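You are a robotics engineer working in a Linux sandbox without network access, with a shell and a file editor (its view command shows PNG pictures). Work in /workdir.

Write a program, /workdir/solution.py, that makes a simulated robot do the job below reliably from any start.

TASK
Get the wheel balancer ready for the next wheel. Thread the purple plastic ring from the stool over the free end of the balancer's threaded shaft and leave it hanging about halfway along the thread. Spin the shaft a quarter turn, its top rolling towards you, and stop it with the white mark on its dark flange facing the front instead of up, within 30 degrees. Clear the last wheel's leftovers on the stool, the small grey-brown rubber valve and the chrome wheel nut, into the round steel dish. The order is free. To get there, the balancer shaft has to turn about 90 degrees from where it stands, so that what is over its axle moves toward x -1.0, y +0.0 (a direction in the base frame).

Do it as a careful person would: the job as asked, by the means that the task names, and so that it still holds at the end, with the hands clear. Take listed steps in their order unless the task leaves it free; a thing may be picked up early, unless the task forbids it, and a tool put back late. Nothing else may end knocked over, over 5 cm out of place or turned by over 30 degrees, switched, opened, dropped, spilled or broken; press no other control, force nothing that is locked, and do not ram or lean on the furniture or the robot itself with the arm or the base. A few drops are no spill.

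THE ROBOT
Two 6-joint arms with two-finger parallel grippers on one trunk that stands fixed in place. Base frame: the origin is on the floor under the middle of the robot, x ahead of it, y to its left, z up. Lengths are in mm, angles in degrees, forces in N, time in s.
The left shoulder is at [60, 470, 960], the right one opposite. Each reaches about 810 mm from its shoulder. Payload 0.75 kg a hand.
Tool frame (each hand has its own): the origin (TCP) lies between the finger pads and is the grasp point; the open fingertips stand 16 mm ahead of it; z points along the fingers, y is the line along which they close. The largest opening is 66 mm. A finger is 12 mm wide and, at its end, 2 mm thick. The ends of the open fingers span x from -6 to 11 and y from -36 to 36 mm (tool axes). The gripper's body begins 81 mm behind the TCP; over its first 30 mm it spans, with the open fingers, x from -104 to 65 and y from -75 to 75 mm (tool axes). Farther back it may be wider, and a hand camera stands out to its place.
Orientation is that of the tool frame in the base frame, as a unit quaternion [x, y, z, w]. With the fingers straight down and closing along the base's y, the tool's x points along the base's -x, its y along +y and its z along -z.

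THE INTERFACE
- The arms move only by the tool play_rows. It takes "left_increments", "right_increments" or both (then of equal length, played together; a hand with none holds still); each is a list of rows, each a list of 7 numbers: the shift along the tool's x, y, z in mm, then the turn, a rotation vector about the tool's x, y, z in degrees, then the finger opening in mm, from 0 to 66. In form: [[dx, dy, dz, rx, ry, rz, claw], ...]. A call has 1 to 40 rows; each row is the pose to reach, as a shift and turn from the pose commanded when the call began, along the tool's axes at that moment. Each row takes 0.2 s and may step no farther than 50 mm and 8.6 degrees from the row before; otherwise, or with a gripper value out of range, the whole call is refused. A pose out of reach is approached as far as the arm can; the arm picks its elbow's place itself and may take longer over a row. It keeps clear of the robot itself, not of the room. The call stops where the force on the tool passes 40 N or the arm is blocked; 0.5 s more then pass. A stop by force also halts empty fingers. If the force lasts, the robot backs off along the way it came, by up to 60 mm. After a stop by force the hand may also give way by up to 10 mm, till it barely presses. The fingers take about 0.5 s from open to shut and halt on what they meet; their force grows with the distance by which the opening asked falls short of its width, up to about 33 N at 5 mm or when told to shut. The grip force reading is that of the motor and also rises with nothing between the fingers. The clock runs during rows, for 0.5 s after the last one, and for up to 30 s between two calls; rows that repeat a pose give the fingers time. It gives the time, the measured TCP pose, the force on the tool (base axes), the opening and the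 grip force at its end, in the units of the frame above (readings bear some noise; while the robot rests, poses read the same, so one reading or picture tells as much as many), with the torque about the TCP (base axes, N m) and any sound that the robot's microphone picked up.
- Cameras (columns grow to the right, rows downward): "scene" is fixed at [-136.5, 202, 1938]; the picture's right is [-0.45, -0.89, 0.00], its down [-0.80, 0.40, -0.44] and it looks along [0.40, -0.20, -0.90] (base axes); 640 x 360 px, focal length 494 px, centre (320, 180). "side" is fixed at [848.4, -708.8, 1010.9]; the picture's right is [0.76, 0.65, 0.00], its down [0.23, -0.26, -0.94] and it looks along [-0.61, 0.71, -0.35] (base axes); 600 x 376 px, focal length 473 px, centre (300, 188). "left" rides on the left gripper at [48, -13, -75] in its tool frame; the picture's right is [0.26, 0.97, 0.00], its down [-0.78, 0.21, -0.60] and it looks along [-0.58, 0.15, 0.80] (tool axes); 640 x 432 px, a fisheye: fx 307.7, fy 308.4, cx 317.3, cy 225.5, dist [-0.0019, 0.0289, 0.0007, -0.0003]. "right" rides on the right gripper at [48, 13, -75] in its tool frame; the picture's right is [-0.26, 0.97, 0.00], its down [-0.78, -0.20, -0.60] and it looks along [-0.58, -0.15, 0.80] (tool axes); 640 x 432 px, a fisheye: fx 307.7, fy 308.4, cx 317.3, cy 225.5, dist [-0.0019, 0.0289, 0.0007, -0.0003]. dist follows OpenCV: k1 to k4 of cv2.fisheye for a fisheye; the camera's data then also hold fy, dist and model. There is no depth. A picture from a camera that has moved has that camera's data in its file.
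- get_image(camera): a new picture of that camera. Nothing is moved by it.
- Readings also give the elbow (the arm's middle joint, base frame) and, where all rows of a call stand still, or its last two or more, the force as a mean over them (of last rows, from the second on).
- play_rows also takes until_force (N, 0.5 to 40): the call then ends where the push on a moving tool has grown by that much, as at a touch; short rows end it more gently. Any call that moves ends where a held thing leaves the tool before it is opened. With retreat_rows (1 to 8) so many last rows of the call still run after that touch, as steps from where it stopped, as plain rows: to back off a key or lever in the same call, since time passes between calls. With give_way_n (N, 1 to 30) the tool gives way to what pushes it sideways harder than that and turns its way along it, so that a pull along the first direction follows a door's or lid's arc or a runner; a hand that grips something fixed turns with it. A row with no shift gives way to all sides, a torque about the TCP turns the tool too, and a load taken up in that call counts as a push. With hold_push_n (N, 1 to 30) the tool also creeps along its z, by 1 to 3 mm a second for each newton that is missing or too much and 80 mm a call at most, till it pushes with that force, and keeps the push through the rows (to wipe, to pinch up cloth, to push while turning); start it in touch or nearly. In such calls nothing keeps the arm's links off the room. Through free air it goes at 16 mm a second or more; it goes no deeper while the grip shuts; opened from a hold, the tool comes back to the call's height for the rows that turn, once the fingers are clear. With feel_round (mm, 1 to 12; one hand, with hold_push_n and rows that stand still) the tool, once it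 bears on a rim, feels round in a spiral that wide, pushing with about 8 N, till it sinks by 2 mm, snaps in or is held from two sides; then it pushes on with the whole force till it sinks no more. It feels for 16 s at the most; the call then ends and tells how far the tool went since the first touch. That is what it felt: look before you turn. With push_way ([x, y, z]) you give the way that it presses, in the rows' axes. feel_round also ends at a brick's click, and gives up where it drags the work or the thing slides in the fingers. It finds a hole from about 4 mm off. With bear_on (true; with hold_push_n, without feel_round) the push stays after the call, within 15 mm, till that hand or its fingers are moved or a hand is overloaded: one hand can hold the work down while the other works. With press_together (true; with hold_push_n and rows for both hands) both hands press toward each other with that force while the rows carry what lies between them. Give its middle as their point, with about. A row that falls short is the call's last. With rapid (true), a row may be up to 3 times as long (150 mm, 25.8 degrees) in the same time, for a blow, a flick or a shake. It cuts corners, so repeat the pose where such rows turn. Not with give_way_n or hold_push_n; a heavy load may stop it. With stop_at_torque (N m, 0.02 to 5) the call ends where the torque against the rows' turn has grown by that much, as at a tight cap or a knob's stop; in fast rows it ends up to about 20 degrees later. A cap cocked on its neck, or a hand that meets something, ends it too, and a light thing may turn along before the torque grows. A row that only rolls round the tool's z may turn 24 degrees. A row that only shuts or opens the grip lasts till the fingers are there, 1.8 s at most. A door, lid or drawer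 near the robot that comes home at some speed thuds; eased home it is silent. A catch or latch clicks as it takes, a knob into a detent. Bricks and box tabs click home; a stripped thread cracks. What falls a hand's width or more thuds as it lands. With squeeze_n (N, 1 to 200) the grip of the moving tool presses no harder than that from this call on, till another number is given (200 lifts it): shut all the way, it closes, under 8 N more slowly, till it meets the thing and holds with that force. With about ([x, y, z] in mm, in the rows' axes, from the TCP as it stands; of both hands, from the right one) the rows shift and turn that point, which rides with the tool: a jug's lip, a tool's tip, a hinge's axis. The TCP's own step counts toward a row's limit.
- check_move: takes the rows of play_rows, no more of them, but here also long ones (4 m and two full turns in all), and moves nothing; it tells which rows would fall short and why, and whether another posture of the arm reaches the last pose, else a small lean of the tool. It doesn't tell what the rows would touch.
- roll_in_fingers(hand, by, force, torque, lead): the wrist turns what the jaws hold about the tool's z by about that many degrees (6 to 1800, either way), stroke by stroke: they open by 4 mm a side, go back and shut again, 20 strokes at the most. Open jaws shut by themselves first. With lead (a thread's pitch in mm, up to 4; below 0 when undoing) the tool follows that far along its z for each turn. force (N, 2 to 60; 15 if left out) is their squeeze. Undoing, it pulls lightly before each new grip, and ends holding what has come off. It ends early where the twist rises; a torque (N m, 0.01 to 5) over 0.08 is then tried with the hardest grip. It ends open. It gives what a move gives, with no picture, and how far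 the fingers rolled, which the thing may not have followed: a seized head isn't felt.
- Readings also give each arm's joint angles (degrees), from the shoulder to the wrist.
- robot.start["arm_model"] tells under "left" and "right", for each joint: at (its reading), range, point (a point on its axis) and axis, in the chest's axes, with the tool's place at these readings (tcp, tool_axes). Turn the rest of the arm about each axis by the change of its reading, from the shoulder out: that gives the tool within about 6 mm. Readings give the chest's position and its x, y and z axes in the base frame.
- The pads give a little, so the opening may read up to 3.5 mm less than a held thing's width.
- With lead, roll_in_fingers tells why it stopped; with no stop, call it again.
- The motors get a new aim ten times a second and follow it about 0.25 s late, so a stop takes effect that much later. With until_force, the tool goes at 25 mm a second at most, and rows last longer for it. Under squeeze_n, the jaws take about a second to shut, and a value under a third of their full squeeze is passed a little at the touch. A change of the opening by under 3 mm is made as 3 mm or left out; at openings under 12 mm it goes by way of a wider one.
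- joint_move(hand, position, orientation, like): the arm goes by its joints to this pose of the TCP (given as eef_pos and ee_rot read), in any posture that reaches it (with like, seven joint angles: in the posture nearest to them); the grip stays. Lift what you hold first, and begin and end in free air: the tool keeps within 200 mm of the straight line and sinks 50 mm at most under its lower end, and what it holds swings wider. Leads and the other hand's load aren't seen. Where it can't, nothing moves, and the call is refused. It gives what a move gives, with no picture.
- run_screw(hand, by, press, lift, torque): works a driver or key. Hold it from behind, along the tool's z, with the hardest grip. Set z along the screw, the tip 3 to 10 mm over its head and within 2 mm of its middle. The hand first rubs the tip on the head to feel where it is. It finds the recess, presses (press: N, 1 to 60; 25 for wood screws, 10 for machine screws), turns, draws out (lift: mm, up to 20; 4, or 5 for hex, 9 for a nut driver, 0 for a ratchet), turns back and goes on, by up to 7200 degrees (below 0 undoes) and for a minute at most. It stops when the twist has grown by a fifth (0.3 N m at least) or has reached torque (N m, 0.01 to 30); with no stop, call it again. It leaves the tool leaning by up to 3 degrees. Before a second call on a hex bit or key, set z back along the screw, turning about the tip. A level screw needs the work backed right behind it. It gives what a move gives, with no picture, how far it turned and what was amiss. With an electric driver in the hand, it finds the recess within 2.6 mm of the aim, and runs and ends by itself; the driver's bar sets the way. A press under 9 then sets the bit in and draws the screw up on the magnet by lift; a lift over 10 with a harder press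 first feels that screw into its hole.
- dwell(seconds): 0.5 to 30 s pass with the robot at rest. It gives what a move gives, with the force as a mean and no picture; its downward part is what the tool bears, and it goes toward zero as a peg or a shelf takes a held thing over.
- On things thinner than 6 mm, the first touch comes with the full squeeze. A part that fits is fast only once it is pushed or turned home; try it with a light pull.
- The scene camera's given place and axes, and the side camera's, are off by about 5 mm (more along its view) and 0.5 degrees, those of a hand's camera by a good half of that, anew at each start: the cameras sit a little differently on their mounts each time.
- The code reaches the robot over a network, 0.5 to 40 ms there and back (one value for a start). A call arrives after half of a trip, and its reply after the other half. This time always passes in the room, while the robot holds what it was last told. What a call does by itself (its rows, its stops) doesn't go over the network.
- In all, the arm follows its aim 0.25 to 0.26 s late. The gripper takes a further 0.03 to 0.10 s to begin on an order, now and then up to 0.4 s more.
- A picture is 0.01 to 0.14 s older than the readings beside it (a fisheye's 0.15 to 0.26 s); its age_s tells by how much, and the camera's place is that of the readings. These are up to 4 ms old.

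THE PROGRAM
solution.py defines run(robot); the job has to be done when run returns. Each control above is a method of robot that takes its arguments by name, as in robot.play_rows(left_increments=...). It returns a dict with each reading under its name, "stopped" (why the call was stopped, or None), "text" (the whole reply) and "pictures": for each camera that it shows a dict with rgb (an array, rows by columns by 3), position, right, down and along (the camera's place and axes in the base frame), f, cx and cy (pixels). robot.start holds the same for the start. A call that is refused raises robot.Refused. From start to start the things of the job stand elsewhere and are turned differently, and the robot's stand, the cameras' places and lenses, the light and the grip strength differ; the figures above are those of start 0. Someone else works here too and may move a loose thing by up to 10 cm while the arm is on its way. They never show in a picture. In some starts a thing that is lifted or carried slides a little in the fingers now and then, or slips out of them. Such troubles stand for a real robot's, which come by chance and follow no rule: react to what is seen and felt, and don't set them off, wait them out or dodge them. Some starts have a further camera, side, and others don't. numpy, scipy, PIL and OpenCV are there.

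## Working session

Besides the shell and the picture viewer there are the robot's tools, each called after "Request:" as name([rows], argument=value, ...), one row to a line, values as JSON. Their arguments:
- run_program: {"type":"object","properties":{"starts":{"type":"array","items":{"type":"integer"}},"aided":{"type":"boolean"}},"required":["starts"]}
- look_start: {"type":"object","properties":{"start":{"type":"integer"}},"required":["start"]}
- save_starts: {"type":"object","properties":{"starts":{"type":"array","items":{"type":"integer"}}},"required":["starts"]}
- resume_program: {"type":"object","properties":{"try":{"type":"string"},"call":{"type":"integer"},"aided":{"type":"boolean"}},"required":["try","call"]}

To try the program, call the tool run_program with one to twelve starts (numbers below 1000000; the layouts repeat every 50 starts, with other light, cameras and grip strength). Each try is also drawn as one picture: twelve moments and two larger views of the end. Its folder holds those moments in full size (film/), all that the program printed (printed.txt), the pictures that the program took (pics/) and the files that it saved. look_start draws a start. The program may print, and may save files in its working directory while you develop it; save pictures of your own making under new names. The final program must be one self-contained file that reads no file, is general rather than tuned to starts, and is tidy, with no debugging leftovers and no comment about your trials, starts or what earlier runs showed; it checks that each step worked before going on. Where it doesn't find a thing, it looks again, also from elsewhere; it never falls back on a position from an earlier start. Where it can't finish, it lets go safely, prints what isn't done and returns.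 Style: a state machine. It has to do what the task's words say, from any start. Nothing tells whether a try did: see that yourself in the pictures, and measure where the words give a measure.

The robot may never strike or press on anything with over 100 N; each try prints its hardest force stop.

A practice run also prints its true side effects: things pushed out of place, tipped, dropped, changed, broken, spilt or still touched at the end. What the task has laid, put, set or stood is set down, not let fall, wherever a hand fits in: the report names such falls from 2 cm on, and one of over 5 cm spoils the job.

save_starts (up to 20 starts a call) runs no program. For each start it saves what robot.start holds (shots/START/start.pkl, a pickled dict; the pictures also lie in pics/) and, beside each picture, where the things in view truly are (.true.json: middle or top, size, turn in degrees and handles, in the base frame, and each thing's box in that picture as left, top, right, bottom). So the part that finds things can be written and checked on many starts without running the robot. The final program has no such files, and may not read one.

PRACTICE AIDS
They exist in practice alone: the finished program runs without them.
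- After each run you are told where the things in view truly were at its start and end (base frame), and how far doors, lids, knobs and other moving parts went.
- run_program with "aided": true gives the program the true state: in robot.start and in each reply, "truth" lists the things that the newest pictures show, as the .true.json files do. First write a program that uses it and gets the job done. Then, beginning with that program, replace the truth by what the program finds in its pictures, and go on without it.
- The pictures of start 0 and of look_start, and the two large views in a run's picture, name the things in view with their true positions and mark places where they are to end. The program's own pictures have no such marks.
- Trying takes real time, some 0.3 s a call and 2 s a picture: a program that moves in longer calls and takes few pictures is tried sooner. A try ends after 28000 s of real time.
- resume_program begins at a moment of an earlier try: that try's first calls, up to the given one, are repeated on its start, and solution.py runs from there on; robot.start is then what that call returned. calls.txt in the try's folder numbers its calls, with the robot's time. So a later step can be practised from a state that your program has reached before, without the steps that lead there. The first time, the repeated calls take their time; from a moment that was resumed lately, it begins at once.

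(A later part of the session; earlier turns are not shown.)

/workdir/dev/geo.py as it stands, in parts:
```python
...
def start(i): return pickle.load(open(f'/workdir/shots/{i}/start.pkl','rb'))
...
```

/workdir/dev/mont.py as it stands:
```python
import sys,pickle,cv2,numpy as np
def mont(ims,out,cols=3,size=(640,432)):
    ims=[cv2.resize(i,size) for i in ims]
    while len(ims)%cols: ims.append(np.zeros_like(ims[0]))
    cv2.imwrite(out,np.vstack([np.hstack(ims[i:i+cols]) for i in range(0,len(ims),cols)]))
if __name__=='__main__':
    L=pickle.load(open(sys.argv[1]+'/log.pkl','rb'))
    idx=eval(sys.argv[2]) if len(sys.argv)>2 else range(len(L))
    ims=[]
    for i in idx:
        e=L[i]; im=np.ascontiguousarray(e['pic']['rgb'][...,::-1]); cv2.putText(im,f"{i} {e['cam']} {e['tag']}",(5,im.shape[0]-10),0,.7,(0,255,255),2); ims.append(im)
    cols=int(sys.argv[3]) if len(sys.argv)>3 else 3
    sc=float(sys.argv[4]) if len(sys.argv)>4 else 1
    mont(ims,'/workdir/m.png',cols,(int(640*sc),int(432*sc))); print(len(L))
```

```bash
cd /workdir && cat src/b_arm.py
```

```text
# ---------------------------------------------------------------- arms

class Setback(Exception):
    """A step did not work out."""


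class Stopped(Setback):
    """The robot ended a move early."""


class Link:
    """The robot together with its latest readings."""

    def __init__(self, robot):
        self.robot, self.readings = robot, robot.start

    def call(self, control, **arguments):
        try:
            self.readings = getattr(self.robot, control)(**arguments)
        except self.robot.Refused as refusal:
            raise Setback(f"{control} was refused: {refusal}") from refusal
        return self.readings


class Arm:
    """One arm. Its aim leads the wanted path by what the joints' friction holds back."""

    ROWS_PER_CALL = 20

    def __init__(self, link, side):
        self.link, self.side = link, side
        start = link.robot.start
        model = start["arm_model"][side]
        chest, chest_axes = np.array(start["chest position"]), np.array(start["chest axes"])
        self.used = np.flatnonzero(np.any(model["axis"], axis=1))
        self.model_joints = np.array(model["at"])[self.used]
        self.model_axes = unit(np.array(model["axis"])[self.used] @ chest_axes)
        self.model_points = chest + np.array(model["point"])[self.used] @ chest_axes
        self.model_tool = chest + np.array(model["tcp"]) @ chest_axes
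        _, tool_y, tool_z = np.array(model["tool_axes"]) @ chest_axes
        self.model_tool_axes = frame(tool_z, tool_y)
        self.lower, self.upper = np.array(model["range"])[self.used].T
        self.shoulder = self.model_points[1]
        self.lead = {+1: np.array([0.2, 0.7, 0.5, 0.0, 0.25, 0.0]),
                     -1: np.array([-0.2, -1.5, -0.4, 0.0, -0.35, 0.0])}
        self.aim = self.position, self.axes
        self.claw = WIDE_OPEN
        self.mount_shifts = []

    def reading(self, name):
        return np.array(self.link.readings[f"{self.side}_{name}"], float)

    @property
    def position(self):
        return self.reading("eef_pos")

    @property
    def axes(self):
        return Rotation.from_quat(self.reading("ee_rot")).as_matrix()

    @property
    def opening(self):
        return float(self.reading("width"))

    @property
    def joints(self):
        return self.inverse(self.position, self.axes, self.reading("joint angles")[self.used])[0]

    def forward(self, joints):
        """The tool's pose, and its change per degree of each joint."""
        rotation, shift, axes, points = np.eye(3), np.zeros(3), [], []
        for axis, point, angle in zip(self.model_axes, self.model_points, joints - self.model_joints):
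            axes.append(rotation @ axis)
            points.append(rotation @ point + shift)
            rotation = rotation @ turn(axis * angle)
            shift = points[-1] - rotation @ point
        position = rotation @ self.model_tool + shift
        jacobian = np.hstack([np.radians(np.cross(axes, position - np.array(points))), axes]).T
        return position, rotation @ self.model_tool_axes, jacobian

    def inverse(self, position, axes, joints):
        """The joint angles for a pose, found from the given ones, and how far they miss it."""
        weights = np.array([1, 1, 1, 3, 3, 3.0])
        for _ in range(25):
            p, a, jacobian = self.forward(joints)
            error = weights * np.r_[position - p, turn_of(axes @ a.T)]
            if norm(error) < 0.1:
                break
            jacobian = weights[:, None] * jacobian
            step = np.linalg.solve(jacobian.T @ jacobian + 0.05 * np.eye(6), jacobian.T @ error)
            joints = np.clip(joints + step * min(1.0, 25 / np.abs(step).max()), self.lower, self.upper)
        return joints, norm(error)

    def outward(self, point):
        """The level direction from the shoulder to a point."""
        return unit(across(point - self.shoulder, UP))

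    def posture(self, position, axes):
        """Joint angles that reach a pose with range to spare and the forearm least rolled; or None."""
        wrist = position - WRIST_LENGTH * axes[:, 2]
        bearing = np.cross(self.outward(self.model_tool), self.outward(wrist)) @ self.model_axes[0]
        postures = []
        for pitch in (50, -40):
            joints = np.array([self.model_joints[0] + np.degrees(np.arcsin(bearing)), 40, 90, 0, pitch, 0.0])
            _, reached, jacobian = self.forward(joints)
            roll = np.degrees(np.arctan2(axes[:, 1] @ -reached[:, 0], axes[:, 1] @ reached[:, 1]))
            joints[5] = np.clip(roll * np.sign(jacobian[3:, 5] @ reached[:, 2]), -170, 170)
            joints, miss = self.inverse(position, axes, joints)
            if miss < 1 and np.all((joints > self.lower + [5, 4, 42, 70, 5, 15])
                                   & (joints < self.upper - [5, 4, 15, 70, 5, 15])):
                postures.append(joints)
        return min(postures, key=lambda joints: abs(joints[3]), default=None)

    def follow(self, poses, hold=2, learn=True):
        """Lead the tool through poses that lie close together."""
        first = joints = turning_point = self.joints
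        lead = self.inverse(*self.aim, joints)[0] - joints
        way, aims = np.zeros(6), []
        for position, axes in poses:
            joints, miss = self.inverse(position, axes, joints)
            if miss > 8:
                raise Setback(f"the {self.side} arm cannot reach {position.round()}")
            moving = np.abs(joints - turning_point) > 0.12
            way = np.where(moving, np.sign(joints - turning_point), way)
            turning_point = np.where(moving, joints, turning_point)
            lead = np.select([way > 0, way < 0], [self.lead[+1], self.lead[-1]], lead)
            aims.append(self.forward(np.clip(joints + lead, self.lower, self.upper))[:2])
        self.play(aims + aims[-1:] * hold)
        if learn:
            reached = self.joints
            shortfall = np.clip(joints - reached, -0.6, 0.6) * [1, 1, 1, 0, 1, 0]
            for sign in (+1, -1):
                self.lead[sign] += np.where(way == sign, 0.6 * shortfall, 0)
                self.lead[sign] = sign * np.clip(sign * self.lead[sign], -0.7, 3.0)

    def play(self, aims):
        """Send aims as rows, splitting any step that is longer than a row may be."""
        steps, (position, axes) = [], self.aim
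        for p, a in aims:
            twist = turn_of(axes.T @ a)
            parts = int(max(norm(p - position) / 45, norm(twist) / 8)) + 1
            steps += [(position + (p - position) * k / parts, axes @ turn(twist * k / parts))
                      for k in range(1, parts + 1)]
            position, axes = p, a
        for start in range(0, len(steps), self.ROWS_PER_CALL):
            batch, (position, axes) = steps[start:start + self.ROWS_PER_CALL], self.aim
            rows = [[*((p - position) @ axes).tolist(), *turn_of(axes.T @ a).tolist(), self.claw] for p, a in batch]
            reply = self.link.call("play_rows", **{f"{self.side}_increments": rows})
            self.aim = batch[-1]
            if reply["stopped"]:
                self.aim = self.position, self.axes
                raise Stopped(reply["stopped"])

    def move(self, position, axes=None, pace=20.0, **options):
        """Go straight to a pose, at most `pace` mm a row."""
        start, start_axes = self.position, self.axes
        twist = np.zeros(3) if axes is None else turn_of(start_axes.T @ axes)
        shares = self.eased(max(norm(position - start) / pace, norm(twist) / 5))
        self.follow([(start + s * (position - start), start_axes @ turn(s * twist)) for s in shares], **options)

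    def swing(self, position, axes, **options):
        """Go to a pose by the joints, through free air."""
        start, end = self.joints, self.posture(position, axes)
        if end is None:
            raise Setback(f"the {self.side} arm cannot reach {position.round()}")
        shares = self.eased(max(norm(position - self.position) / 25, np.abs(end - start).max() / 6))
        self.follow([self.forward(start + s * (end - start))[:2] for s in shares], **options)

    def settle(self, position, axes, tolerance=1.5, **options):
        """Go to a pose and take out what the readings show to be left."""
        for _ in range(4):
            self.move(position, axes, **options)
            if norm(position - self.position) < tolerance:
                return

    @staticmethod
    def eased(rows):
        """Shares of a move for each row, with a gentle start and end."""
        steps = np.ones(int(rows) + 1)
        if rows > 1.5:
            steps = np.r_[0.4, steps, 0.4]
        return np.cumsum(steps) / steps.sum()

    def grip(self, opening):
        self.claw = float(opening)
        self.play([self.aim] * 4)

    def look(self):
        picture = self.link.robot.get_image(camera=self.side)["pictures"][self.side]
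        view = View(picture, self.position, self.axes, self.opening)
        if self.mount_shifts:
            view.position += view.tool_axes @ np.median(self.mount_shifts, axis=0)
        return view
```

```bash
cd /workdir && cat src/c_stool.py
```

```text
# ---------------------------------------------------------------- seeing the stool

def disc(radius, half=None):
    """A soft-edged round stencil, its radius in pixels."""
    half = int(radius) + 1 if half is None else half
    distance = np.hypot(*np.mgrid[-half:half + 1, -half:half + 1])
    return np.clip(radius - distance + 0.5, 0, 1).astype(np.float32)


def correlate(image, stencil):
    return cv2.filter2D(np.asarray(image, np.float32), -1, stencil, borderType=cv2.BORDER_CONSTANT)


def peak(scores):
    return np.unravel_index(np.argmax(scores), scores.shape)


class Plan:
    """A view redrawn as if seen from straight above, true to scale at one height."""

    def __init__(self, view, centre, half, step):
        offsets = np.arange(-half, half + step / 2, step)
        self.points = centre + offsets[:, None, None] * AHEAD + offsets[None, :, None] * LEFT
        self.pixels, self.step = view.project(self.points), step
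        self.rgb = sample(view.rgb, self.pixels)
        self.seen = sample(view.clear(), self.pixels) > 0.99

    def distance(self, point):
        return np.linalg.norm((self.points - point)[..., :2], axis=-1)


def spot_stool(view):
    """Roughly where the warm-coloured round seat is, or None."""
    plan = Plan(view, np.array([430.0, -260.0, STOOL_HEIGHT]), 440, 5)
    red, _, blue = np.moveaxis(plan.rgb, -1, 0)
    warmth = (red - blue) / (red + blue + 20)
    warmth -= np.clip(np.median(warmth[plan.seen]), -0.04, 0.04)
    warm = np.clip((warmth - 0.06) / 0.06, -1, 1) * plan.seen
    seat, around = disc(STOOL_RADIUS / 5, 44), disc(43, 44)
    scores = (correlate(warm + 0.5 * plan.seen, seat) - correlate(warm + plan.seen, around - seat)) / seat.sum()
    scores[plan.distance(plan.points.mean((0, 1))) > 280] = 0
    return plan.points[peak(scores)] if scores.max() > 0.15 else None


def first_edges(view, pixels, normals, reach):
    """Going outward along each normal, the first sharp edge after a smooth stretch."""
    offsets = np.arange(-reach - 6, reach + 1.0)
    lines = pixels[:, None] + offsets[:, None] * normals[:, None]
    colours = sample(np.log(blur(view.rgb, 1.0) + 20), lines)
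    steps = np.linalg.norm(np.gradient(colours, axis=1), axis=-1)
    roughness = np.maximum.accumulate(steps, axis=1)[:, :-5]
    scores = (np.minimum(steps[:, 5:], 0.12) + 0.1 * steps[:, 5:]) / (roughness + 0.03)
    best = 5 + np.clip(np.argmax(scores, axis=1), 0, scores.shape[1] - 4)
    rows = np.arange(len(pixels))[:, None]
    window = best[:, None] + np.arange(-3, 4)
    weights = steps[rows, window] ** 3 + 1e-12
    found = (offsets[window] * weights).sum(axis=1) / weights.sum(axis=1)
    clear = sample(view.clear(4), lines)[rows, window].min(axis=1) > 0.99
    return pixels + found[:, None] * normals, clear & (scores.max(axis=1) > 0.5)


def find_stool(view, guess):
    """The seat's centre, from its rim near where a guess puts it; or None."""
    circle = heading(np.arange(0, 360, 1.5))

    def rim(x):
        return view.project(guess + [x[0], x[1], 0] + (STOOL_RADIUS + x[2]) * circle)

    x, support = np.zeros(3), 0
    for reach, scales in ((45, (10, 4)), (20, (4, 2)), (8, (1.5,))):
        pixels = rim(x)
        tangents = unit(np.roll(pixels, -1, axis=0) - np.roll(pixels, 1, axis=0))
        normals = np.column_stack([-tangents[:, 1], tangents[:, 0]])
        edges, usable = first_edges(view, pixels, normals, reach)
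        if usable.sum() < 25:
            return None

        def misses(x):
            return np.sum((rim(x) - edges) * normals, axis=1)[usable]

        x = robust_fit(misses, [30, 30, 1], scales, x)
        support = np.sum(np.abs(misses(x)) < 2) / len(circle)
    return guess + [x[0], x[1], 0] if support > 0.15 and abs(x[2]) < 12 else None


@dataclass
class Sighting:
    centre: np.ndarray
    score: float
    axis: np.ndarray = None  # The long side of a thing that lies.


def brightness(plan):
    return np.log(plan.rgb[..., 1] + plan.rgb[..., 2] + 30)


def mean_over(plan, feature, region):
    """The mean of a feature over a region round each point, counting hidden parts as unknown."""
    stencil = np.asarray(region, np.float32) / np.sum(region)
    share = correlate(plan.seen, stencil)
    return np.where(share > 0.4, correlate(feature * plan.seen, stencil) / np.maximum(share, 0.4), np.nan)


def offsets(plan, half, degrees=0.0):
    """Distances along and across a heading, for the points of a stencil."""
    count = int(half / plan.step)
    x, y = np.mgrid[-count:count + 1, -count:count + 1] * plan.step
    along = heading(degrees)
    return x * along[0] + y * along[1], y * along[0] - x * along[1]


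def sectors(plan, inner, outer, count):
    x, y = offsets(plan, outer + 1)
    band = np.clip(np.minimum(np.hypot(x, y) - inner, outer - np.hypot(x, y)) / plan.step + 0.5, 0, 1)
    index = ((np.arctan2(y, x) / (2 * np.pi) + 0.5) * count).astype(int) % count
    return [band * (index == k) for k in range(count)]


def best_of(plan, scores, allowed, axis=None):
    scores = np.where(allowed(plan.points) & np.isfinite(scores), scores, -9)
    return Sighting(plan.points[peak(scores)], float(scores.max()), axis)


def find_dish(view, stool):
    """A pale disc over the seat with a sharp edge all round; or None."""
    plan = Plan(view, stool + DISH_HEIGHT * UP, 200, 1.5)
    red, _, blue = np.moveaxis(plan.rgb, -1, 0)
    light = blur(brightness(plan), 0.7)
    over_seat = np.linalg.norm(view.on_plane(plan.pixels, STOOL_HEIGHT) - stool, axis=-1) < STOOL_RADIUS - 8
    warmth = (red - blue) / (red + blue + 20)
    seat = plan.seen & over_seat
    if seat.sum() < 1000:
        return None
    paleness = np.clip((light - np.percentile(light[seat], 20)) / 0.5, 0, 1)
    paleness *= np.clip((np.percentile(warmth[seat], 80) - warmth) / 0.1, 0, 1)
    pale = correlate((paleness - 0.4) * seat, disc(55 / plan.step)) / disc(55 / plan.step).sum()
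    edges = np.minimum(np.hypot(*np.gradient(light)) / 0.08, 1)
    arcs = np.array([mean_over(plan, edges, arc) for arc in sectors(plan, 57, 61, 12)])
    sharp = np.where(np.isfinite(arcs), arcs, 0.35).mean(axis=0)
    dish = best_of(plan, sharp + np.minimum(pale, 0.25),
                   lambda p: np.linalg.norm((p - stool)[..., :2], axis=-1) < STOOL_RADIUS - 35)
    return dish if dish.score > 0.6 else None


def find_standing_nut(view, centre, half, allowed):
    """A bright annulus round a dark bore."""
    plan = Plan(view, at_height(centre, STOOL_HEIGHT + NUT_HEIGHT), half + 12, 0.5 + half / 400)
    light = brightness(plan)
    bore = mean_over(plan, light, disc(4.5 / plan.step))
    arcs = np.array([mean_over(plan, light, arc) for arc in sectors(plan, 6, 7.8, 8)])
    arcs = np.sort(np.where(np.isfinite(arcs), arcs, bore + 0.1), axis=0)
    nut = best_of(plan, arcs[:4].mean(axis=0) - bore, allowed)
    nut.centre = at_height(nut.centre, STOOL_HEIGHT + NUT_HEIGHT / 2)
    return nut


def find_valve(view, centre, half, allowed):
    """A green tip on a body that is paler than its flanks."""
    def greenness(plan):
        red, green, blue = np.moveaxis(plan.rgb, -1, 0)
        green = (green - 0.55 * red - 0.45 * blue) / (red + green + blue + 30) * 10
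        return np.maximum(green - np.median(green[plan.seen].tolist() or [0]), 0)

    plan = Plan(view, at_height(centre, STOOL_HEIGHT + VALVE_RADIUS), half + 30, 1.2)
    green = greenness(plan)
    around = np.fmax.reduce([mean_over(plan, green, arc) for arc in sectors(plan, 11, 16, 4)])
    tip = best_of(plan, mean_over(plan, green, disc(3.5 / plan.step)) - around, allowed)
    plan = Plan(view, tip.centre, 44, 0.7)
    green, light, sightings = greenness(plan), brightness(plan), []
    for degrees in np.arange(0.0, 360, 6):
        along, side = offsets(plan, 38, degrees)
        side = np.abs(side)
        body, width = (along > 8) & (along < 35), 4.3 + 0.15 * (along - 7)
        stem = mean_over(plan, green, (np.abs(along) < 6.5) & (side < 3.2))
        flanks = [body & (side > width + 0.5) & (side < width + 3.5) & half_plane
                  for half_plane in (offsets(plan, 38, degrees)[1] > 0, offsets(plan, 38, degrees)[1] < 0)]
        contrast = mean_over(plan, light, body & (side < width - 1))
        contrast = contrast - np.fmax(*[mean_over(plan, light, flank) for flank in flanks])
        sighting = best_of(plan, stem + 1.5 * contrast, lambda p: plan.distance(tip.centre) < 6, heading(degrees))
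        sightings.append(sighting)
    valve = max(sightings, key=lambda sighting: sighting.score)
    return Sighting(valve.centre + 15.5 * valve.axis, tip.score, valve.axis)
```

```bash
cd /workdir && cat src/d_ring.py src/e_shaft.py
```

```text
# ---------------------------------------------------------------- seeing the ring

@dataclass
class Ring:
    centre: np.ndarray
    normal: np.ndarray  # Points away from the face that has the lip.
    quality: float


def purple_region(view):
    """Where the picture is purple, and the border of that region to a part of a pixel."""
    red, green, blue = np.moveaxis(blur(view.rgb, 0.9), -1, 0)
    level = np.minimum(1.6 * (red - green), blue - green) / (red + green + blue + 20) - 0.1
    labels, count = ndimage.label(level > 0)
    sizes = np.bincount(labels[level > 0.04], minlength=count + 1)
    region = np.isin(labels, np.flatnonzero(sizes >= max(25, 0.05 * sizes.max())))
    rows, columns = np.nonzero(region & ~ndimage.binary_erosion(region, border_value=1))
    slope = np.stack(np.gradient(level)[::-1], axis=-1)[rows, columns]
    shift = slope * (level[rows, columns] / (np.sum(slope * slope, axis=1) + 1e-9))[:, None]
    return region, np.column_stack([columns, rows]) - np.clip(shift, -1, 1)


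def thinned(items, count):
    return items[np.linspace(0, len(items) - 1, min(count, len(items))).astype(int)]


def ring_gaps(rays, centre, normal):
    """By how much rays from the origin miss the ring; below zero where they hit it."""
    def to_box(radius, height, outer, top):
        a = np.maximum(RING_BORE - radius, radius - outer)
        b = np.maximum(-height, height - top)
        return np.hypot(np.maximum(a, 0), np.maximum(b, 0)) + np.minimum(np.maximum(a, b), 0)

    def gaps(depths):
        offsets = rays[:, None] * depths[..., None] - centre
        height = offsets @ normal
        radius = np.sqrt(np.abs(np.einsum("ijk,ijk->ij", offsets, offsets) - height * height))
        height += RING_HEIGHT / 2
        return np.minimum(to_box(radius, height, RING_WALL, RING_HEIGHT),
                          to_box(radius, height, RING_LIP, RING_LIP_HEIGHT))

    depths = (rays @ centre)[:, None] + np.arange(-38, 39, 2.0)
    nearest = np.take_along_axis(depths, gaps(depths).argmin(axis=1)[:, None], axis=1)
    return gaps(nearest + np.linspace(-2, 2, 21)).min(axis=1)


def find_ring(view, normal, slant, expected=None):
    """The ring's pose, given its normal to within about `slant` degrees; or None."""
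    region, border = purple_region(view)
    clear = view.clear(5)
    border = thinned(border[sample(clear, border[None])[0] > 0.99], 260) if len(border) else border
    if len(border) < 40:
        return None
    body = thinned(np.argwhere(region)[:, ::-1].astype(float), 150)
    to_region = ndimage.distance_transform_edt(~region).astype(np.float32) * clear
    rays, focal = view.rays(border), view.focal[0]
    basis = frame(normal, np.eye(3)[np.argmin(np.abs(normal))])
    circle = (RING_BORE + RING_WALL) / 2 * heading(np.arange(0, 360, 3.0))

    def fitted(seed):
        def pose(x):
            return seed + x[:3], basis @ turn([x[3], x[4], 0])

        def rough_misses(x):
            centre, axes = pose(x)
            pixels = view.project(centre + circle @ axes.T)
            to_circle = np.linalg.norm(body[:, None] - pixels, axis=-1).min(axis=1)
            thickness = 3.0 * focal / norm(centre - view.position)
            return np.r_[np.maximum(to_circle - thickness, 0), sample(to_region, pixels[None, ::2])[0]]

        def fine_misses(x):
            centre, axes = pose(x)
            offset = centre - view.position
            return ring_gaps(rays, offset, axes[:, 2]) * focal / norm(offset) - x[5]

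        x = robust_fit(rough_misses, [100, 100, 100, slant / 3, slant / 3], (20, 5))
        x = robust_fit(fine_misses, [100, 100, 100, slant / 3, slant / 3, 0.4], (2.5, 0.8), np.r_[x, 0])
        centre, axes = pose(x)
        pixels = view.project(centre + circle @ axes.T)[None]
        covered = np.mean((sample(to_region, pixels) < 2)[sample(clear, pixels) > 0.5].tolist() or [0])
        return Ring(centre, axes[:, 2], np.mean(np.abs(fine_misses(x)) < 1.2) * np.sqrt(covered))

    likeness = rays @ rays.T
    ends = rays[list(peak(-likeness))]
    seeds = [view.position + unit(ends.sum(axis=0)) * 2 * RING_LIP / norm(ends[0] - ends[1])]
    ring = max(map(fitted, seeds + ([] if expected is None else [expected])), key=lambda r: r.quality)
    return ring if ring.quality > 0.45 else None


# ---------------------------------------------------------------- seeing the shaft

@dataclass
class Shaft:
    middle: np.ndarray  # Of the thread.
    axis: np.ndarray  # From the free end toward the flange.
    score: float

    def at(self, along):
        return self.middle + along * self.axis


def ridges(view, points):
    """The thread's ripple along the rows of a 1 mm grid: its phase, and how pure it is."""
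    pixels = view.project(points)
    seen = sample(view.clear(8), pixels) > 0.99
    light = np.log(sample(view.rgb.mean(axis=-1), pixels) + 40)
    light = ndimage.gaussian_filter1d(light, THREAD_PITCH / 8, axis=1)
    detail = (light - ndimage.gaussian_filter1d(light, THREAD_PITCH / 3, axis=1)) * seen
    wave = detail * np.exp(-2j * np.pi * np.arange(points.shape[1]) / THREAD_PITCH)
    wave = ndimage.gaussian_filter(wave, (1.2, THREAD_PITCH))
    purity = np.abs(wave) / (np.sqrt(ndimage.gaussian_filter(detail ** 2, (1.2, THREAD_PITCH))) + 0.005)
    return wave / (np.abs(wave) + 1e-9), (purity - 0.3) * seen


def best_band(purity, width, slopes):
    """The score, grid place and slope of the thread-sized band with the purest ripple."""
    half = int(THREAD_LENGTH / 2)
    side, along = np.mgrid[-width // 2 - 22:width // 2 + 23, -half:half + 1]
    bands = []
    for slope in slopes:
        stencil = np.clip(width / 2 + 0.5 - np.abs(side - along * np.tan(np.radians(slope))), 0, 1)
        scores = correlate(purity, (stencil / stencil.sum()).astype(np.float32))
        bands.append((float(scores.max()), peak(scores), np.tan(np.radians(slope))))
    return max(bands)


def spot_shaft(view):
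    """Roughly where the middle of the thread lies, or None."""
    plan = Plan(view, np.array([440.0, 160.0, SHAFT_HEIGHT + 12]), 280, 1.0)
    score, place, _ = best_band(ridges(view, plan.points)[1], 40, np.arange(-8, 9, 2))
    return plan.points[place] + 14 * unit(plan.points[place] - view.position) if score > 0.06 else None


def find_shaft(view, guess):
    """The thread's pose near a guess: sideways from its outline, in depth from its pitch. Or None."""
    shaft = Shaft(guess, LEFT, 0.0)
    side, along = np.mgrid[-55:56, -190:191]
    bulge = np.sqrt(np.maximum((SHAFT_RADIUS - 1) ** 2 - side ** 2, 0))
    lag = int(3 * THREAD_PITCH)
    for slopes in (np.arange(-8, 9, 2), np.arange(-2, 2.1, 0.5), np.arange(-1, 1.1, 0.25), [0.0]):
        offset = view.position - shaft.middle
        distance, toward = norm(across(offset, shaft.axis)), unit(across(offset, shaft.axis))
        sideways = np.cross(toward, shaft.axis)
        points = shaft.at(along[..., None]) + side[..., None] * sideways + bulge[..., None] * toward
        phase, purity = ridges(view, points)
        score, place, slope = best_band(purity, 2 * int(SHAFT_RADIUS), slopes)
        if score < 0.03:
            return None
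        inside = (np.abs(side - side[place] - slope * (along - along[place])) < 14)
        phase = phase * np.maximum(purity, 0) * inside * (np.abs(along - along[place]) < THREAD_LENGTH / 2)
        drifts = np.sum(phase[:, lag:] * np.conj(phase[:, :-lag]), axis=0)
        from_foot = along[0, lag:] - lag / 2 - offset @ shaft.axis
        excess = np.angle(drifts) * THREAD_PITCH / (2 * np.pi * lag) * (distance - SHAFT_RADIUS)
        weights = np.abs(drifts) / np.abs(drifts).max()
        depth, dip = robust_fit(lambda x: weights * (excess - x[0] - 2 * np.radians(x[1]) * from_foot),
                                [10, 0.7], (distance / 25,))
        middle = shaft.at(along[place]) + side[place] * sideways
        scale = 1 + (depth + np.radians(dip) * (along[place] - offset @ shaft.axis)) / distance
        shaft = Shaft(view.position + scale * (middle - view.position),
                      unit(shaft.axis + slope * sideways - np.radians(dip) * toward), score)
    return shaft if shaft.score > 0.08 else None


def round_shaft(degrees):
    """The direction that many degrees from straight up toward the robot."""
    angle = np.radians(np.asarray(degrees, float))[..., None]
    return np.cos(angle) * UP - np.sin(angle) * AHEAD


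def find_mark(view, shaft):
    """The white mark's angle from straight up toward the robot, or None."""
    flange = shaft.at(THREAD_LENGTH / 2 + FLANGE_WIDTH / 2)
    angles = np.arange(-90, 200, np.degrees(1 / FLANGE_RADIUS))
    outward = unit(across(round_shaft(angles), shaft.axis))[:, None]
    points = flange + FLANGE_RADIUS * outward + np.arange(-35, 36.0)[:, None] * shaft.axis
    pixels = view.project(points)
    light = np.log(sample(view.rgb.min(axis=-1), pixels) + 20)
    rows, columns = np.mgrid[-16:17, -16:17]
    around = [(np.abs(a) < 8) & (sign * b > 11) for a, b in ((rows, columns), (columns, rows)) for sign in (-1, 1)]
    contrast = cv2.blur(light, (5, 5)) - np.max([correlate(light, (r / r.sum()).astype(np.float32)) for r in around], axis=0)
    facing = np.sum(unit(view.position - points) * outward, axis=-1) > 0.25
    contrast *= facing * sample(view.clear(3), pixels)
    contrast[:, :19] = contrast[:, -19:] = 0
    return (float(angles[peak(contrast)[0]]), contrast.max(), peak(contrast)[1] - 35) if contrast.max() > 0.1 else None
```

```bash
cd /workdir && cat dev/rec.py dev/c1.py dev/ds.py
```

```text
# ---- development recorder
import pickle as _pickle
np.set_printoptions(precision=1, suppress=True, linewidth=170)
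class Rec:
    def __init__(s, robot):
        s._r = robot; s.start = robot.start; s.Refused = robot.Refused; s.log = []; s.last = robot.start; s.tag = ''; s.truth = {}
        s.note(robot.start)
    def note(s, r):
        for t in r.get('truth') or []: s.truth[t['name']] = t
    def get_image(s, camera):
        r = s._r.get_image(camera=camera); s.note(r)
        s.log.append(dict(tag=s.tag, cam=camera, truth=dict(s.truth), seen=[t['name'] for t in r.get('truth') or []],
                          r={k: v for k, v in s.last.items() if k not in ('pictures', 'truth', 'text', 'arm_model')}))
        _pickle.dump(s.log, open('meta.pkl', 'wb'))
        return r
    def __getattr__(s, n):
        def f(**k):
            s.last = getattr(s._r, n)(**k); s.note(s.last)
            if s.last['stopped']: print('STOP', s.last['t'], s.last['stopped'])
            return s.last
        return f
def run(robot):
    robot=Rec(robot); link=Link(robot); Ra=Arm(link,'right'); La=Arm(link,'left'); T=robot.truth
    rng=np.random.default_rng(int(abs(Ra.position[0])*10))
    X,P,_=T['balancer shaft']['pivot']; stool=np.array([X-20,P-560,635.])
    DOWN=frame(-UP,LEFT)
    def look(a,tag,p):
        robot.tag=tag; a.look(); print(tag[:8],(a.position-p).round(),end='; ')
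    p=stool+[-85,-55,390]; Ra.swing(p,DOWN); look(Ra,'overview',p)
    for name,low,w in (('chrome wheel nut',40,40),('perished snap-in valve',30,36),('purple hub ring',24,26),('steel parts dish',70,18)):
        for _ in range(200):
            c=np.array(T[name]['centre']); yaw=rng.uniform(-180,180); o=Ra.outward(c)
            lean=np.interp(norm((c-Ra.shoulder)[:2]),[200,330,500,650],[-15,0,0,30])
            if 'valve' in name: yaw=T[name]['yaw']+rng.choice([0,180])+rng.normal()*5
            A=turn(np.cross(o,UP)*lean)@frame(-UP,heading(yaw))
            if 'ring' in name: c=c-31*A[:,1]
            c=c+np.r_[rng.normal(size=2)*3,0]
            p=at_height(c,635+16+80)
            body=p+np.array([[x,y,-81] for x in(-104,65) for y in(-75,75)])@A.T
            if Ra.posture(p,A) is not None and Ra.posture(at_height(c,670),A) is not None and body[:,0].min()>190: break
        else: print('no pose',name); continue
        Ra.claw=w; Ra.move(at_height(Ra.position,max(Ra.position[2],790)))
        Ra.swing(at_height(c,790),A); Ra.move(p,A); look(Ra,name+' high',p)
        if 'dish' in name or norm((np.array(T[name]['centre'])-c)[:2])>45: continue
        d=norm((np.array(T['steel parts dish']['centre'])-c)[:2])
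        p=at_height(c,635+16+(low if d>110 else 60)); Ra.move(p,A); look(Ra,name+' low',p)
    Ra.move(at_height(Ra.position,800)); Ra.swing(stool+[-60,-100,300],DOWN)
    def thread(alpha,beta): return turn([-beta,0,0])@turn([0,-alpha,0])@DOWN
    A=turn([0,25,0])@DOWN; p=np.array([X-110,P-240,900]); La.swing(p,A); look(La,'cal',p)
    A=thread(35,0); p=np.array([X,P-110,715])-170*A[:,2]; La.swing(p,A); look(La,'gauge',p)
    La.claw=8
    A=thread(30,12); p=np.array([X,P-320,760])-40*A[:,2]; La.swing(p,A); look(La,'overtip',p)
    p=np.array([X,P-325,700])-42*A[:,2]; La.move(p,A); look(La,'attip',p)
import sys,glob,json,pickle,os,cv2,numpy as np
sys.path.insert(0,'/workdir/dev')
from mont import mont
np.set_printoptions(precision=1, suppress=True, linewidth=190)
def source(*parts):
    import types
    m=types.ModuleType('sol'); sys.modules['sol']=m
    files=sorted(glob.glob('/workdir/src/*.py'))
    if parts: files=[f for f in files if os.path.basename(f)[0] in parts]
    for f in files: exec(compile(open(f).read(),f,'exec'),m.__dict__)
    return m
def entries(run):
    M=pickle.load(open(run+'/meta.pkl','rb'))
    F=[f for f in sorted(glob.glob(run+'/pics/*.png'),key=lambda f:int(os.path.basename(f).split('_')[0])) if not os.path.basename(f).startswith('000_')]
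    for e,f in zip(M,F): e['file']=f; e['run']=os.path.basename(run)
    return M[:len(F)]
def everything(pattern,tag=None,cam=None):
    out=[]
    for p in pattern.split(','):
      for r in sorted(glob.glob('/workdir/runs/'+p),key=lambda r:(r.split('/')[-1][:3],int(r.split('start')[-1].split('_')[0]))):
        if os.path.exists(r+'/meta.pkl'):
            out+=[e for e in entries(r) if (tag is None or any(t in e['tag'] for t in tag.split('|'))) and (cam is None or e['cam']==cam)]
    return out
def picture(e):
    d=json.load(open(e['file'][:-4]+'.json')); d['rgb']=cv2.imread(e['file'])[...,::-1].copy(); return d
def view(S,e):
    from scipy.spatial.transform import Rotation
    r=e['r']; c=e['cam']
    return S.View(picture(e),np.array(r[c+'_eef_pos'],float),Rotation.from_quat(r[c+'_ee_rot']).as_matrix(),float(r[c+'_width']))
def bgr(e,label=True):
    im=cv2.imread(e['file'])
    if label: cv2.putText(im,f"{e['run']} {os.path.basename(e['file'])[:3]} {e['tag']}",(40,425),0,.55,(0,255,255),1)
    return im
def dots(im,px,col=(0,255,0),r=0):
    for u,v in np.asarray(px).reshape(-1,2):
        if np.isfinite(u+v) and abs(u)<1e4 and abs(v)<1e4: cv2.circle(im,(int(round(u)),int(round(v))),r,col,-1)
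if __name__=='__main__':
    E=everything(sys.argv[1],sys.argv[2] if len(sys.argv)>2 and sys.argv[2] else None)
    if len(sys.argv)>5: E=eval('E['+sys.argv[5]+']')
    cols=int(sys.argv[3]) if len(sys.argv)>3 else 3; sc=float(sys.argv[4]) if len(sys.argv)>4 else 1
    mont([bgr(e) for e in E],'/workdir/m.png',cols,(int(640*sc),int(432*sc))); print(len(E))
```

View /workdir/start0/pics/000_side.png

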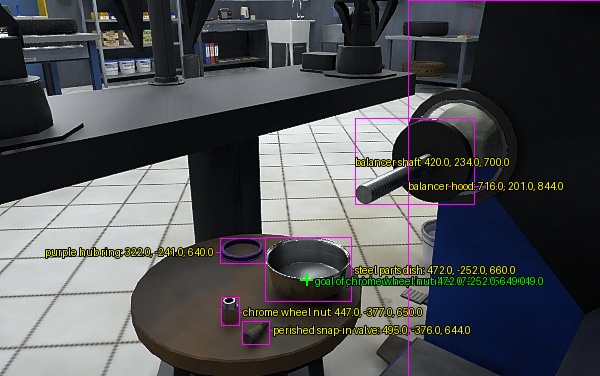

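View /workdir/start0/pics/000_scene.png

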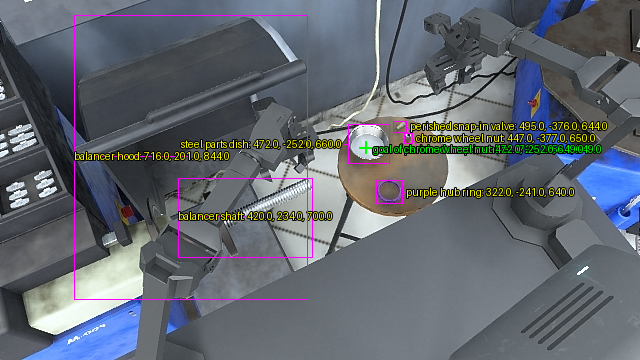

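```bash
cd /workdir && cat dev/t_poses.py && cat shots/0/*scene*.true.json | head -c 4000; ls shots/0 shots/0/pics 2>/dev/null; ls runs; nproc
```

```text
from ds import *
import geo,itertools
S=source('a','b'); globals().update({k:getattr(S,k) for k in 'UP LEFT AHEAD frame turn unit norm heading across'.split()})
class R: pass
r=R(); r.start=geo.start(0); L=S.Link(r); La=S.Arm(L,'left'); Ra=S.Arm(L,'right')
print('range',Ra.lower,Ra.upper); print('points in tool frame',((Ra.model_points-Ra.model_tool)@Ra.model_tool_axes).round())
lay=sorted({tuple(geo.truth(i)['balancer shaft']['pivot'][:2]) for i in range(50)}); print(lay)
def cam(arm,eye,target,y,below):
    sg=1 if arm is Ra else -1
    A=frame(target-eye,y)@frame([-np.tan(np.radians(below)),-.13*sg,1],LEFT).T
    return eye-A@[48,13*sg,-75],A
def J(a,p,A):
    j=a.posture(p,A); return None if j is None else j.round().astype(int).tolist()
rs=lambda d:np.cos(np.radians(d))*UP-np.sin(np.radians(d))*AHEAD
for X,P in lay:
    m=np.array([X,P-170,700.]); tip=m-125*LEFT; st=np.array([X-20,P-560,635.])
    print(X,P,'obs',J(Ra,*cam(Ra,tip+[-50,-220,48],tip,-AHEAD,18)),'gauge',[J(La,*cam(La,m+90*LEFT+260*rs(l),m+110*LEFT,LEFT,15)) for l in(45,65)])
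    o='   spin'
    for lean in(20,28):
        o+=f' lean{lean}:'
        for th in(-10,15,30,40,50):
            A=turn(-th*LEFT)@turn([-lean,0,0])@frame(-UP,-AHEAD); j=J(La,m-70*LEFT,A); o+=' -' if j is None or J(La,m-70*LEFT-75*A[:,2],A) is None else f' {j[1]}/{j[3]}/{j[4]}'
    print(o,j)
    o='   hand'
    H=np.array([max(st[0]-30,370),st[1]+100,790])
    for pitch,roll in((30,0),(30,30),(40,30),(40,45)):
        zl=La.outward(H)*np.cos(np.radians(pitch))-UP*np.sin(np.radians(pitch)); AL=frame(zl,np.cross(UP,zl))@turn([0,0,roll]); AR=frame(AL[:,1],-zl); pr=H-AR@[0,28,13]
        o+=f' | {J(La,H-38*zl,AL)} {J(Ra,pr,AR)} w{(pr-200*AR[:,2])[[0,2]].round().astype(int).tolist()}'.replace(', ',',')
    print(o)
shots/0:
pics
start.pkl

shots/0/pics:
000_left.json
000_left.png
000_left.true.json
000_right.json
000_right.png
000_right.true.json
000_scene.json
000_scene.png
000_scene.true.json
000_side.json
000_side.png
000_side.true.json
004_start0
005_start1
006_start0
007_start0
008_start0
008_start1
009_start10
009_start11
009_start12
009_start13
009_start2
009_start3
009_start4
009_start5
009_start6
009_start7
009_start8
009_start9
2cat: 'shots/0/*scene*.true.json': No such file or directory
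```

```bash
cd /workdir && cat shots/0/pics/000_side.true.json; echo; cat dev/geo.py; python3 - <<'E'
import pickle
s=pickle.load(open('shots/0/start.pkl','rb'))
print(s.keys()); print(s['text'][:3000])
print(s['arm_model'])
E
```

```text
{"time_s": 0.0, "things": [{"name": "purple hub ring", "centre": [322.0, -241.0, 640.0], "size": [71.0, 62.0, 9.0], "yaw": 135.0, "tilt": 0, "foot_top_z": [635.0, 644.0], "box": [220, 238, 265, 263]}, {"name": "balancer shaft thread", "top": [420.0, 90.0, 718.0], "size": [20.0, 240.0], "yaw": 0.0}, {"name": "balancer shaft", "centre": [420.0, 234.0, 700.0], "moves": "turns", "axis": [0.0, -1.0, 0.0], "pivot": [420.0, 260.0, 700.0], "now": 0.0, "shut_open": [0.0, 360.0], "box": [355, 118, 474, 204]}, {"name": "perished snap-in valve", "centre": [495.0, -376.0, 644.0], "size": [18.0, 44.0, 18.0], "yaw": -169.0, "tilt": 0, "foot_top_z": [635.0, 653.0], "box": [242, 321, 269, 344]}, {"name": "top dish", "top": [472.0, -252.0, 649.0], "size": [74.0, 74.0], "yaw": -7.0}, {"name": "chrome wheel nut", "centre": [447.0, -377.0, 650.0], "size": [22.0, 19.0, 30.0], "yaw": -44.0, "tilt": 0, "foot_top_z": [635.0, 665.0], "box": [221, 297, 239, 325]}, {"name": "steel parts dish", "centre": [472.0, -252.0, 660.0], "size": [120.0, 117.0, 50.0], "yaw": -7.0, "tilt": 0, "foot_top_z": [635.0, 685.0], "box": [265, 237, 351, 301]}, {"name": "balancer hood", "centre": [716.0, 201.0, 844.0], "handles": [[454.0, 150.0, 1185.0]], "moves": "turns", "axis": [0.0, 1.0, 0.0], "pivot": [420.0, 360.0, 700.0], "now": 72.0, "shut_open": [0.0, 72.0], "box": [408, 0, 600, 376]}]}
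import numpy as np, json, glob, pickle, cv2
from scipy.spatial.transform import Rotation as Rot
class Cam:
    def __init__(s,d):
        s.p=np.array(d['position'],float)
        R=np.array([d['right'],d['down'],d['along']],float).T
        u,_,vt=np.linalg.svd(R); s.R=u@vt
        s.f=d['f']; s.fy=d.get('fy',d['f']); s.cx=d['cx']; s.cy=d['cy']
        s.k=np.array(d['dist']) if d.get('model')=='fisheye' else None
        s.rgb=d.get('rgb')
    def projc(s,X):
        X=np.asarray(X,float)
        if s.k is None:
            return np.stack([s.cx+s.f*X[...,0]/X[...,2],s.cy+s.fy*X[...,1]/X[...,2]],-1)
        r=np.hypot(X[...,0],X[...,1])+1e-9
        t=np.arctan2(r,X[...,2]); t2=t*t
        td=t*(1+t2*(s.k[0]+t2*(s.k[1]+t2*(s.k[2]+t2*s.k[3]))))
        return np.stack([s.cx+s.f*td*X[...,0]/r,s.cy+s.fy*td*X[...,1]/r],-1)
    def proj(s,P): return s.projc((np.asarray(P,float)-s.p)@s.R)
    def rayc(s,uv):
        uv=np.asarray(uv,float); x=(uv[...,0]-s.cx)/s.f; y=(uv[...,1]-s.cy)/s.fy
        if s.k is None:
            d=np.stack([x,y,np.ones_like(x)],-1); return d/np.linalg.norm(d,axis=-1,keepdims=True)
        td=np.hypot(x,y)+1e-12; t=td.copy()
        for _ in range(8):
            t2=t*t; t=td/(1+t2*(s.k[0]+t2*(s.k[1]+t2*(s.k[2]+t2*s.k[3]))))
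        return np.stack([np.sin(t)*x/td,np.sin(t)*y/td,np.cos(t)],-1)
    def ray(s,uv): return s.rayc(uv)@s.R.T
    def onz(s,uv,z):
        d=s.ray(uv); return s.p+d*((z-s.p[2])/d[...,2])[...,None]
def start(i): return pickle.load(open(f'/workdir/shots/{i}/start.pkl','rb'))
def truth(i,cam=None):
    th={}
    for f in glob.glob(f'/workdir/shots/{i}/pics/000_{cam or "*"}.true.json'):
        for t in json.load(open(f))['things']: th[t['name']]=t
    return th
from scipy.optimize import least_squares
import itertools, copy
def corners(t):
    c=np.array(list(itertools.product([-.5,.5],repeat=3)))*t['size']
    return Rot.from_euler('z',t['yaw'],degrees=True).apply(c)+t['centre']
def moved(cam,x):
    c=copy.copy(cam); c.p=cam.p+x[:3]; c.R=Rot.from_rotvec(x[3:6],degrees=True).as_matrix()@cam.R; return c
def truecam(cam,things,names=('purple hub ring','chrome wheel nut','perished snap-in valve','steel parts dish')):
    T=[t for t in things if t['name'] in names and 'box' in t and t.get('tilt',0)==0]
    def res(x):
        c=moved(cam,x); o=[]
        for t in T:
            u=c.proj(corners(t)); o+=list(np.r_[u.min(0),u.max(0)]-t['box'])
        return np.r_[o,x[:3]/50,x[3:]/20]
    r=least_squares(res,np.zeros(6),loss='soft_l1')
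    return moved(cam,r.x),r.x,r.fun[:-6]
dict_keys(['stopped', 'text', 't', 'left_eef_pos', 'left_ee_rot', 'left_wrist_force', 'left_torque', 'left_width', 'left_finger_force', 'left_joint angles', 'left_elbow', 'right_eef_pos', 'right_ee_rot', 'right_wrist_force', 'right_torque', 'right_width', 'right_finger_force', 'right_joint angles', 'right_elbow', 'chest position', 'chest axes', 'pictures', 'arm_model'])
t: 0.0
left_eef_pos: [350.4, 46.1, 968.3]
left_ee_rot: [-0.003, 1.0, 0.005, -0.004]
left_wrist_force: [0.2, -0.1, 0.5]
left_torque: [0.08, 0.04, 0.01]
left_width: 65.9
left_finger_force: 0.0
left_joint angles: [55.5, 33.9, 0.0, 57.7, 0.1, 89.2, 55.8]
left_elbow: [182.9, 290.9, 1176.0]
right_eef_pos: [380.7, -388.0, 984.3]
right_ee_rot: [-0.001, 1.0, -0.002, -0.005]
right_wrist_force: [-0.3, -0.1, 0.6]
right_torque: [-0.03, -0.03, 0.01]
right_width: 65.9
right_finger_force: 0.0
right_joint angles: [14.4, -2.9, 0.0, 108.1, -0.1, 75.5, 14.2]
right_elbow: [103.0, -459.1, 1263.0]
chest position: [0.1, -0.1, 960.0]
chest axes: [[1.0, 0.0, 0.0], [0.0, 1.0, 0.0], [0.0, 0.0, 1.0]]
{'left': {'at': [55.53, 33.86, 0.0, 57.68, 0.14, 89.23, 55.76], 'range': [[-175.0, 175.0], [-104.0, 70.0], [0.0, 0.0], [2.0, 178.0], [-175.0, 175.0], [-105.0, 126.0], [-175.0, 175.0]], 'point': [[60.0, 470.0, -48.0], [60.0, 470.0, 0.0], [60.0, 470.0, 0.0], [182.6, 291.4, 215.9], [295.8, 126.6, 210.6], [352.3, 44.2, 207.9], [351.3, 45.2, 103.1]], 'axis': [[0.0, 0.0, -1.0], [0.8244, 0.566, 0.0], [0.0, 0.0, 0.0], [0.8244, 0.566, 0.0], [-0.5658, 0.8241, 0.0269], [0.8244, 0.566, -0.0024], [0.0097, -0.0098, 0.9999]], 'slides': [False, False, False, False, False, False, False], 'tcp': [350.5, 46.1, 8.1], 'tool_axes': [[-1.0, -0.0048, 0.0088], [-0.0048, 0.9999, 0.0098], [-0.0089, 0.0098, -0.9999]]}, 'right':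 {'at': [14.35, -2.92, 0.0, 108.12, -0.06, 75.53, 14.2], 'range': [[-175.0, 175.0], [-104.0, 70.0], [0.0, 0.0], [2.0, 178.0], [-175.0, 175.0], [-105.0, 126.0], [-175.0, 175.0]], 'point': [[60.0, -470.0, -48.1], [60.0, -470.0, 0.0], [60.0, -470.0, 0.0], [102.8, -459.0, 302.6], [289.8, -411.2, 250.2], [383.3, -387.3, 224.0], [382.0, -387.7, 119.3]], 'axis': [[0.0, 0.0, 1.0], [-0.2479, 0.9688, 0.0], [0.0, 0.0, 0.0], [-0.2479, 0.9688, 0.0], [0.9349, 0.2392, -0.2622], [-0.2482, 0.9687, -0.0011], [-0.0121, -0.0042, -0.9999]], 'slides': [False, False, False, False, False, False, False], 'tcp': [380.9, -388.1, 24.3], 'tool_axes': [[-0.9999, -0.0022, 0.0113], [-0.0022, 1.0, -0.0042], [-0.0113, -0.0042, -0.9999]]}}
```

```bash
cd /workdir && ls runs/009_start2 runs/009_start2/film; cat runs/009_start2/printed.txt; head -30 runs/009_start2/calls.txt; python3 dev/ds.py '009_start[2-5]' 'overtip|attip|gauge' 3 0.8
```

```text
runs/009_start2:
calls.txt
film
film.png
meta.pkl
pics
printed.txt
solution.py

runs/009_start2/film:
00_0s.png
01_8s.png
02_13s.png
03_18s.png
04_27s.png
05_33s.png
06_33s.png
07_38s.png
08_47s.png
09_52s.png
10_59s.png
11_61s.png
overview [-0. -1.  5.]; chrome w [-3. -3. -3.]; chrome w [4. 1. 2.]; perished [ 0. -2.  1.]; perished [ 2. -1.  1.]; purple h [ 0. -2. -2.]; purple h [ 2. -1. -0.]; steel pa [ 3. -0.  2.]; cal [ 0.  1. -0.]; gauge [-0. -1.  4.]; overtip [0. 1. 0.]; attip [-0. -1.  1.]; 1 2.8 s play_rows
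2 2.8 s get_image
3 4.1 s play_rows
4 7.8 s play_rows
5 9.8 s play_rows
6 9.8 s get_image
7 10.9 s play_rows
8 10.9 s get_image
9 13.1 s play_rows
10 16.2 s play_rows
11 18.3 s play_rows
12 18.3 s get_image
13 20.3 s play_rows
14 20.3 s get_image
15 22.8 s play_rows
16 27.4 s play_rows
17 30.1 s play_rows
18 32.0 s play_rows
19 32.0 s get_image
20 33.1 s play_rows
21 33.1 s get_image
22 35.3 s play_rows
23 38.2 s play_rows
24 40.1 s play_rows
25 40.1 s get_image
26 42.3 s play_rows
27 46.9 s play_rows
28 49.8 s play_rows
29 52.0 s play_rows
30 52.0 s get_image
12
```

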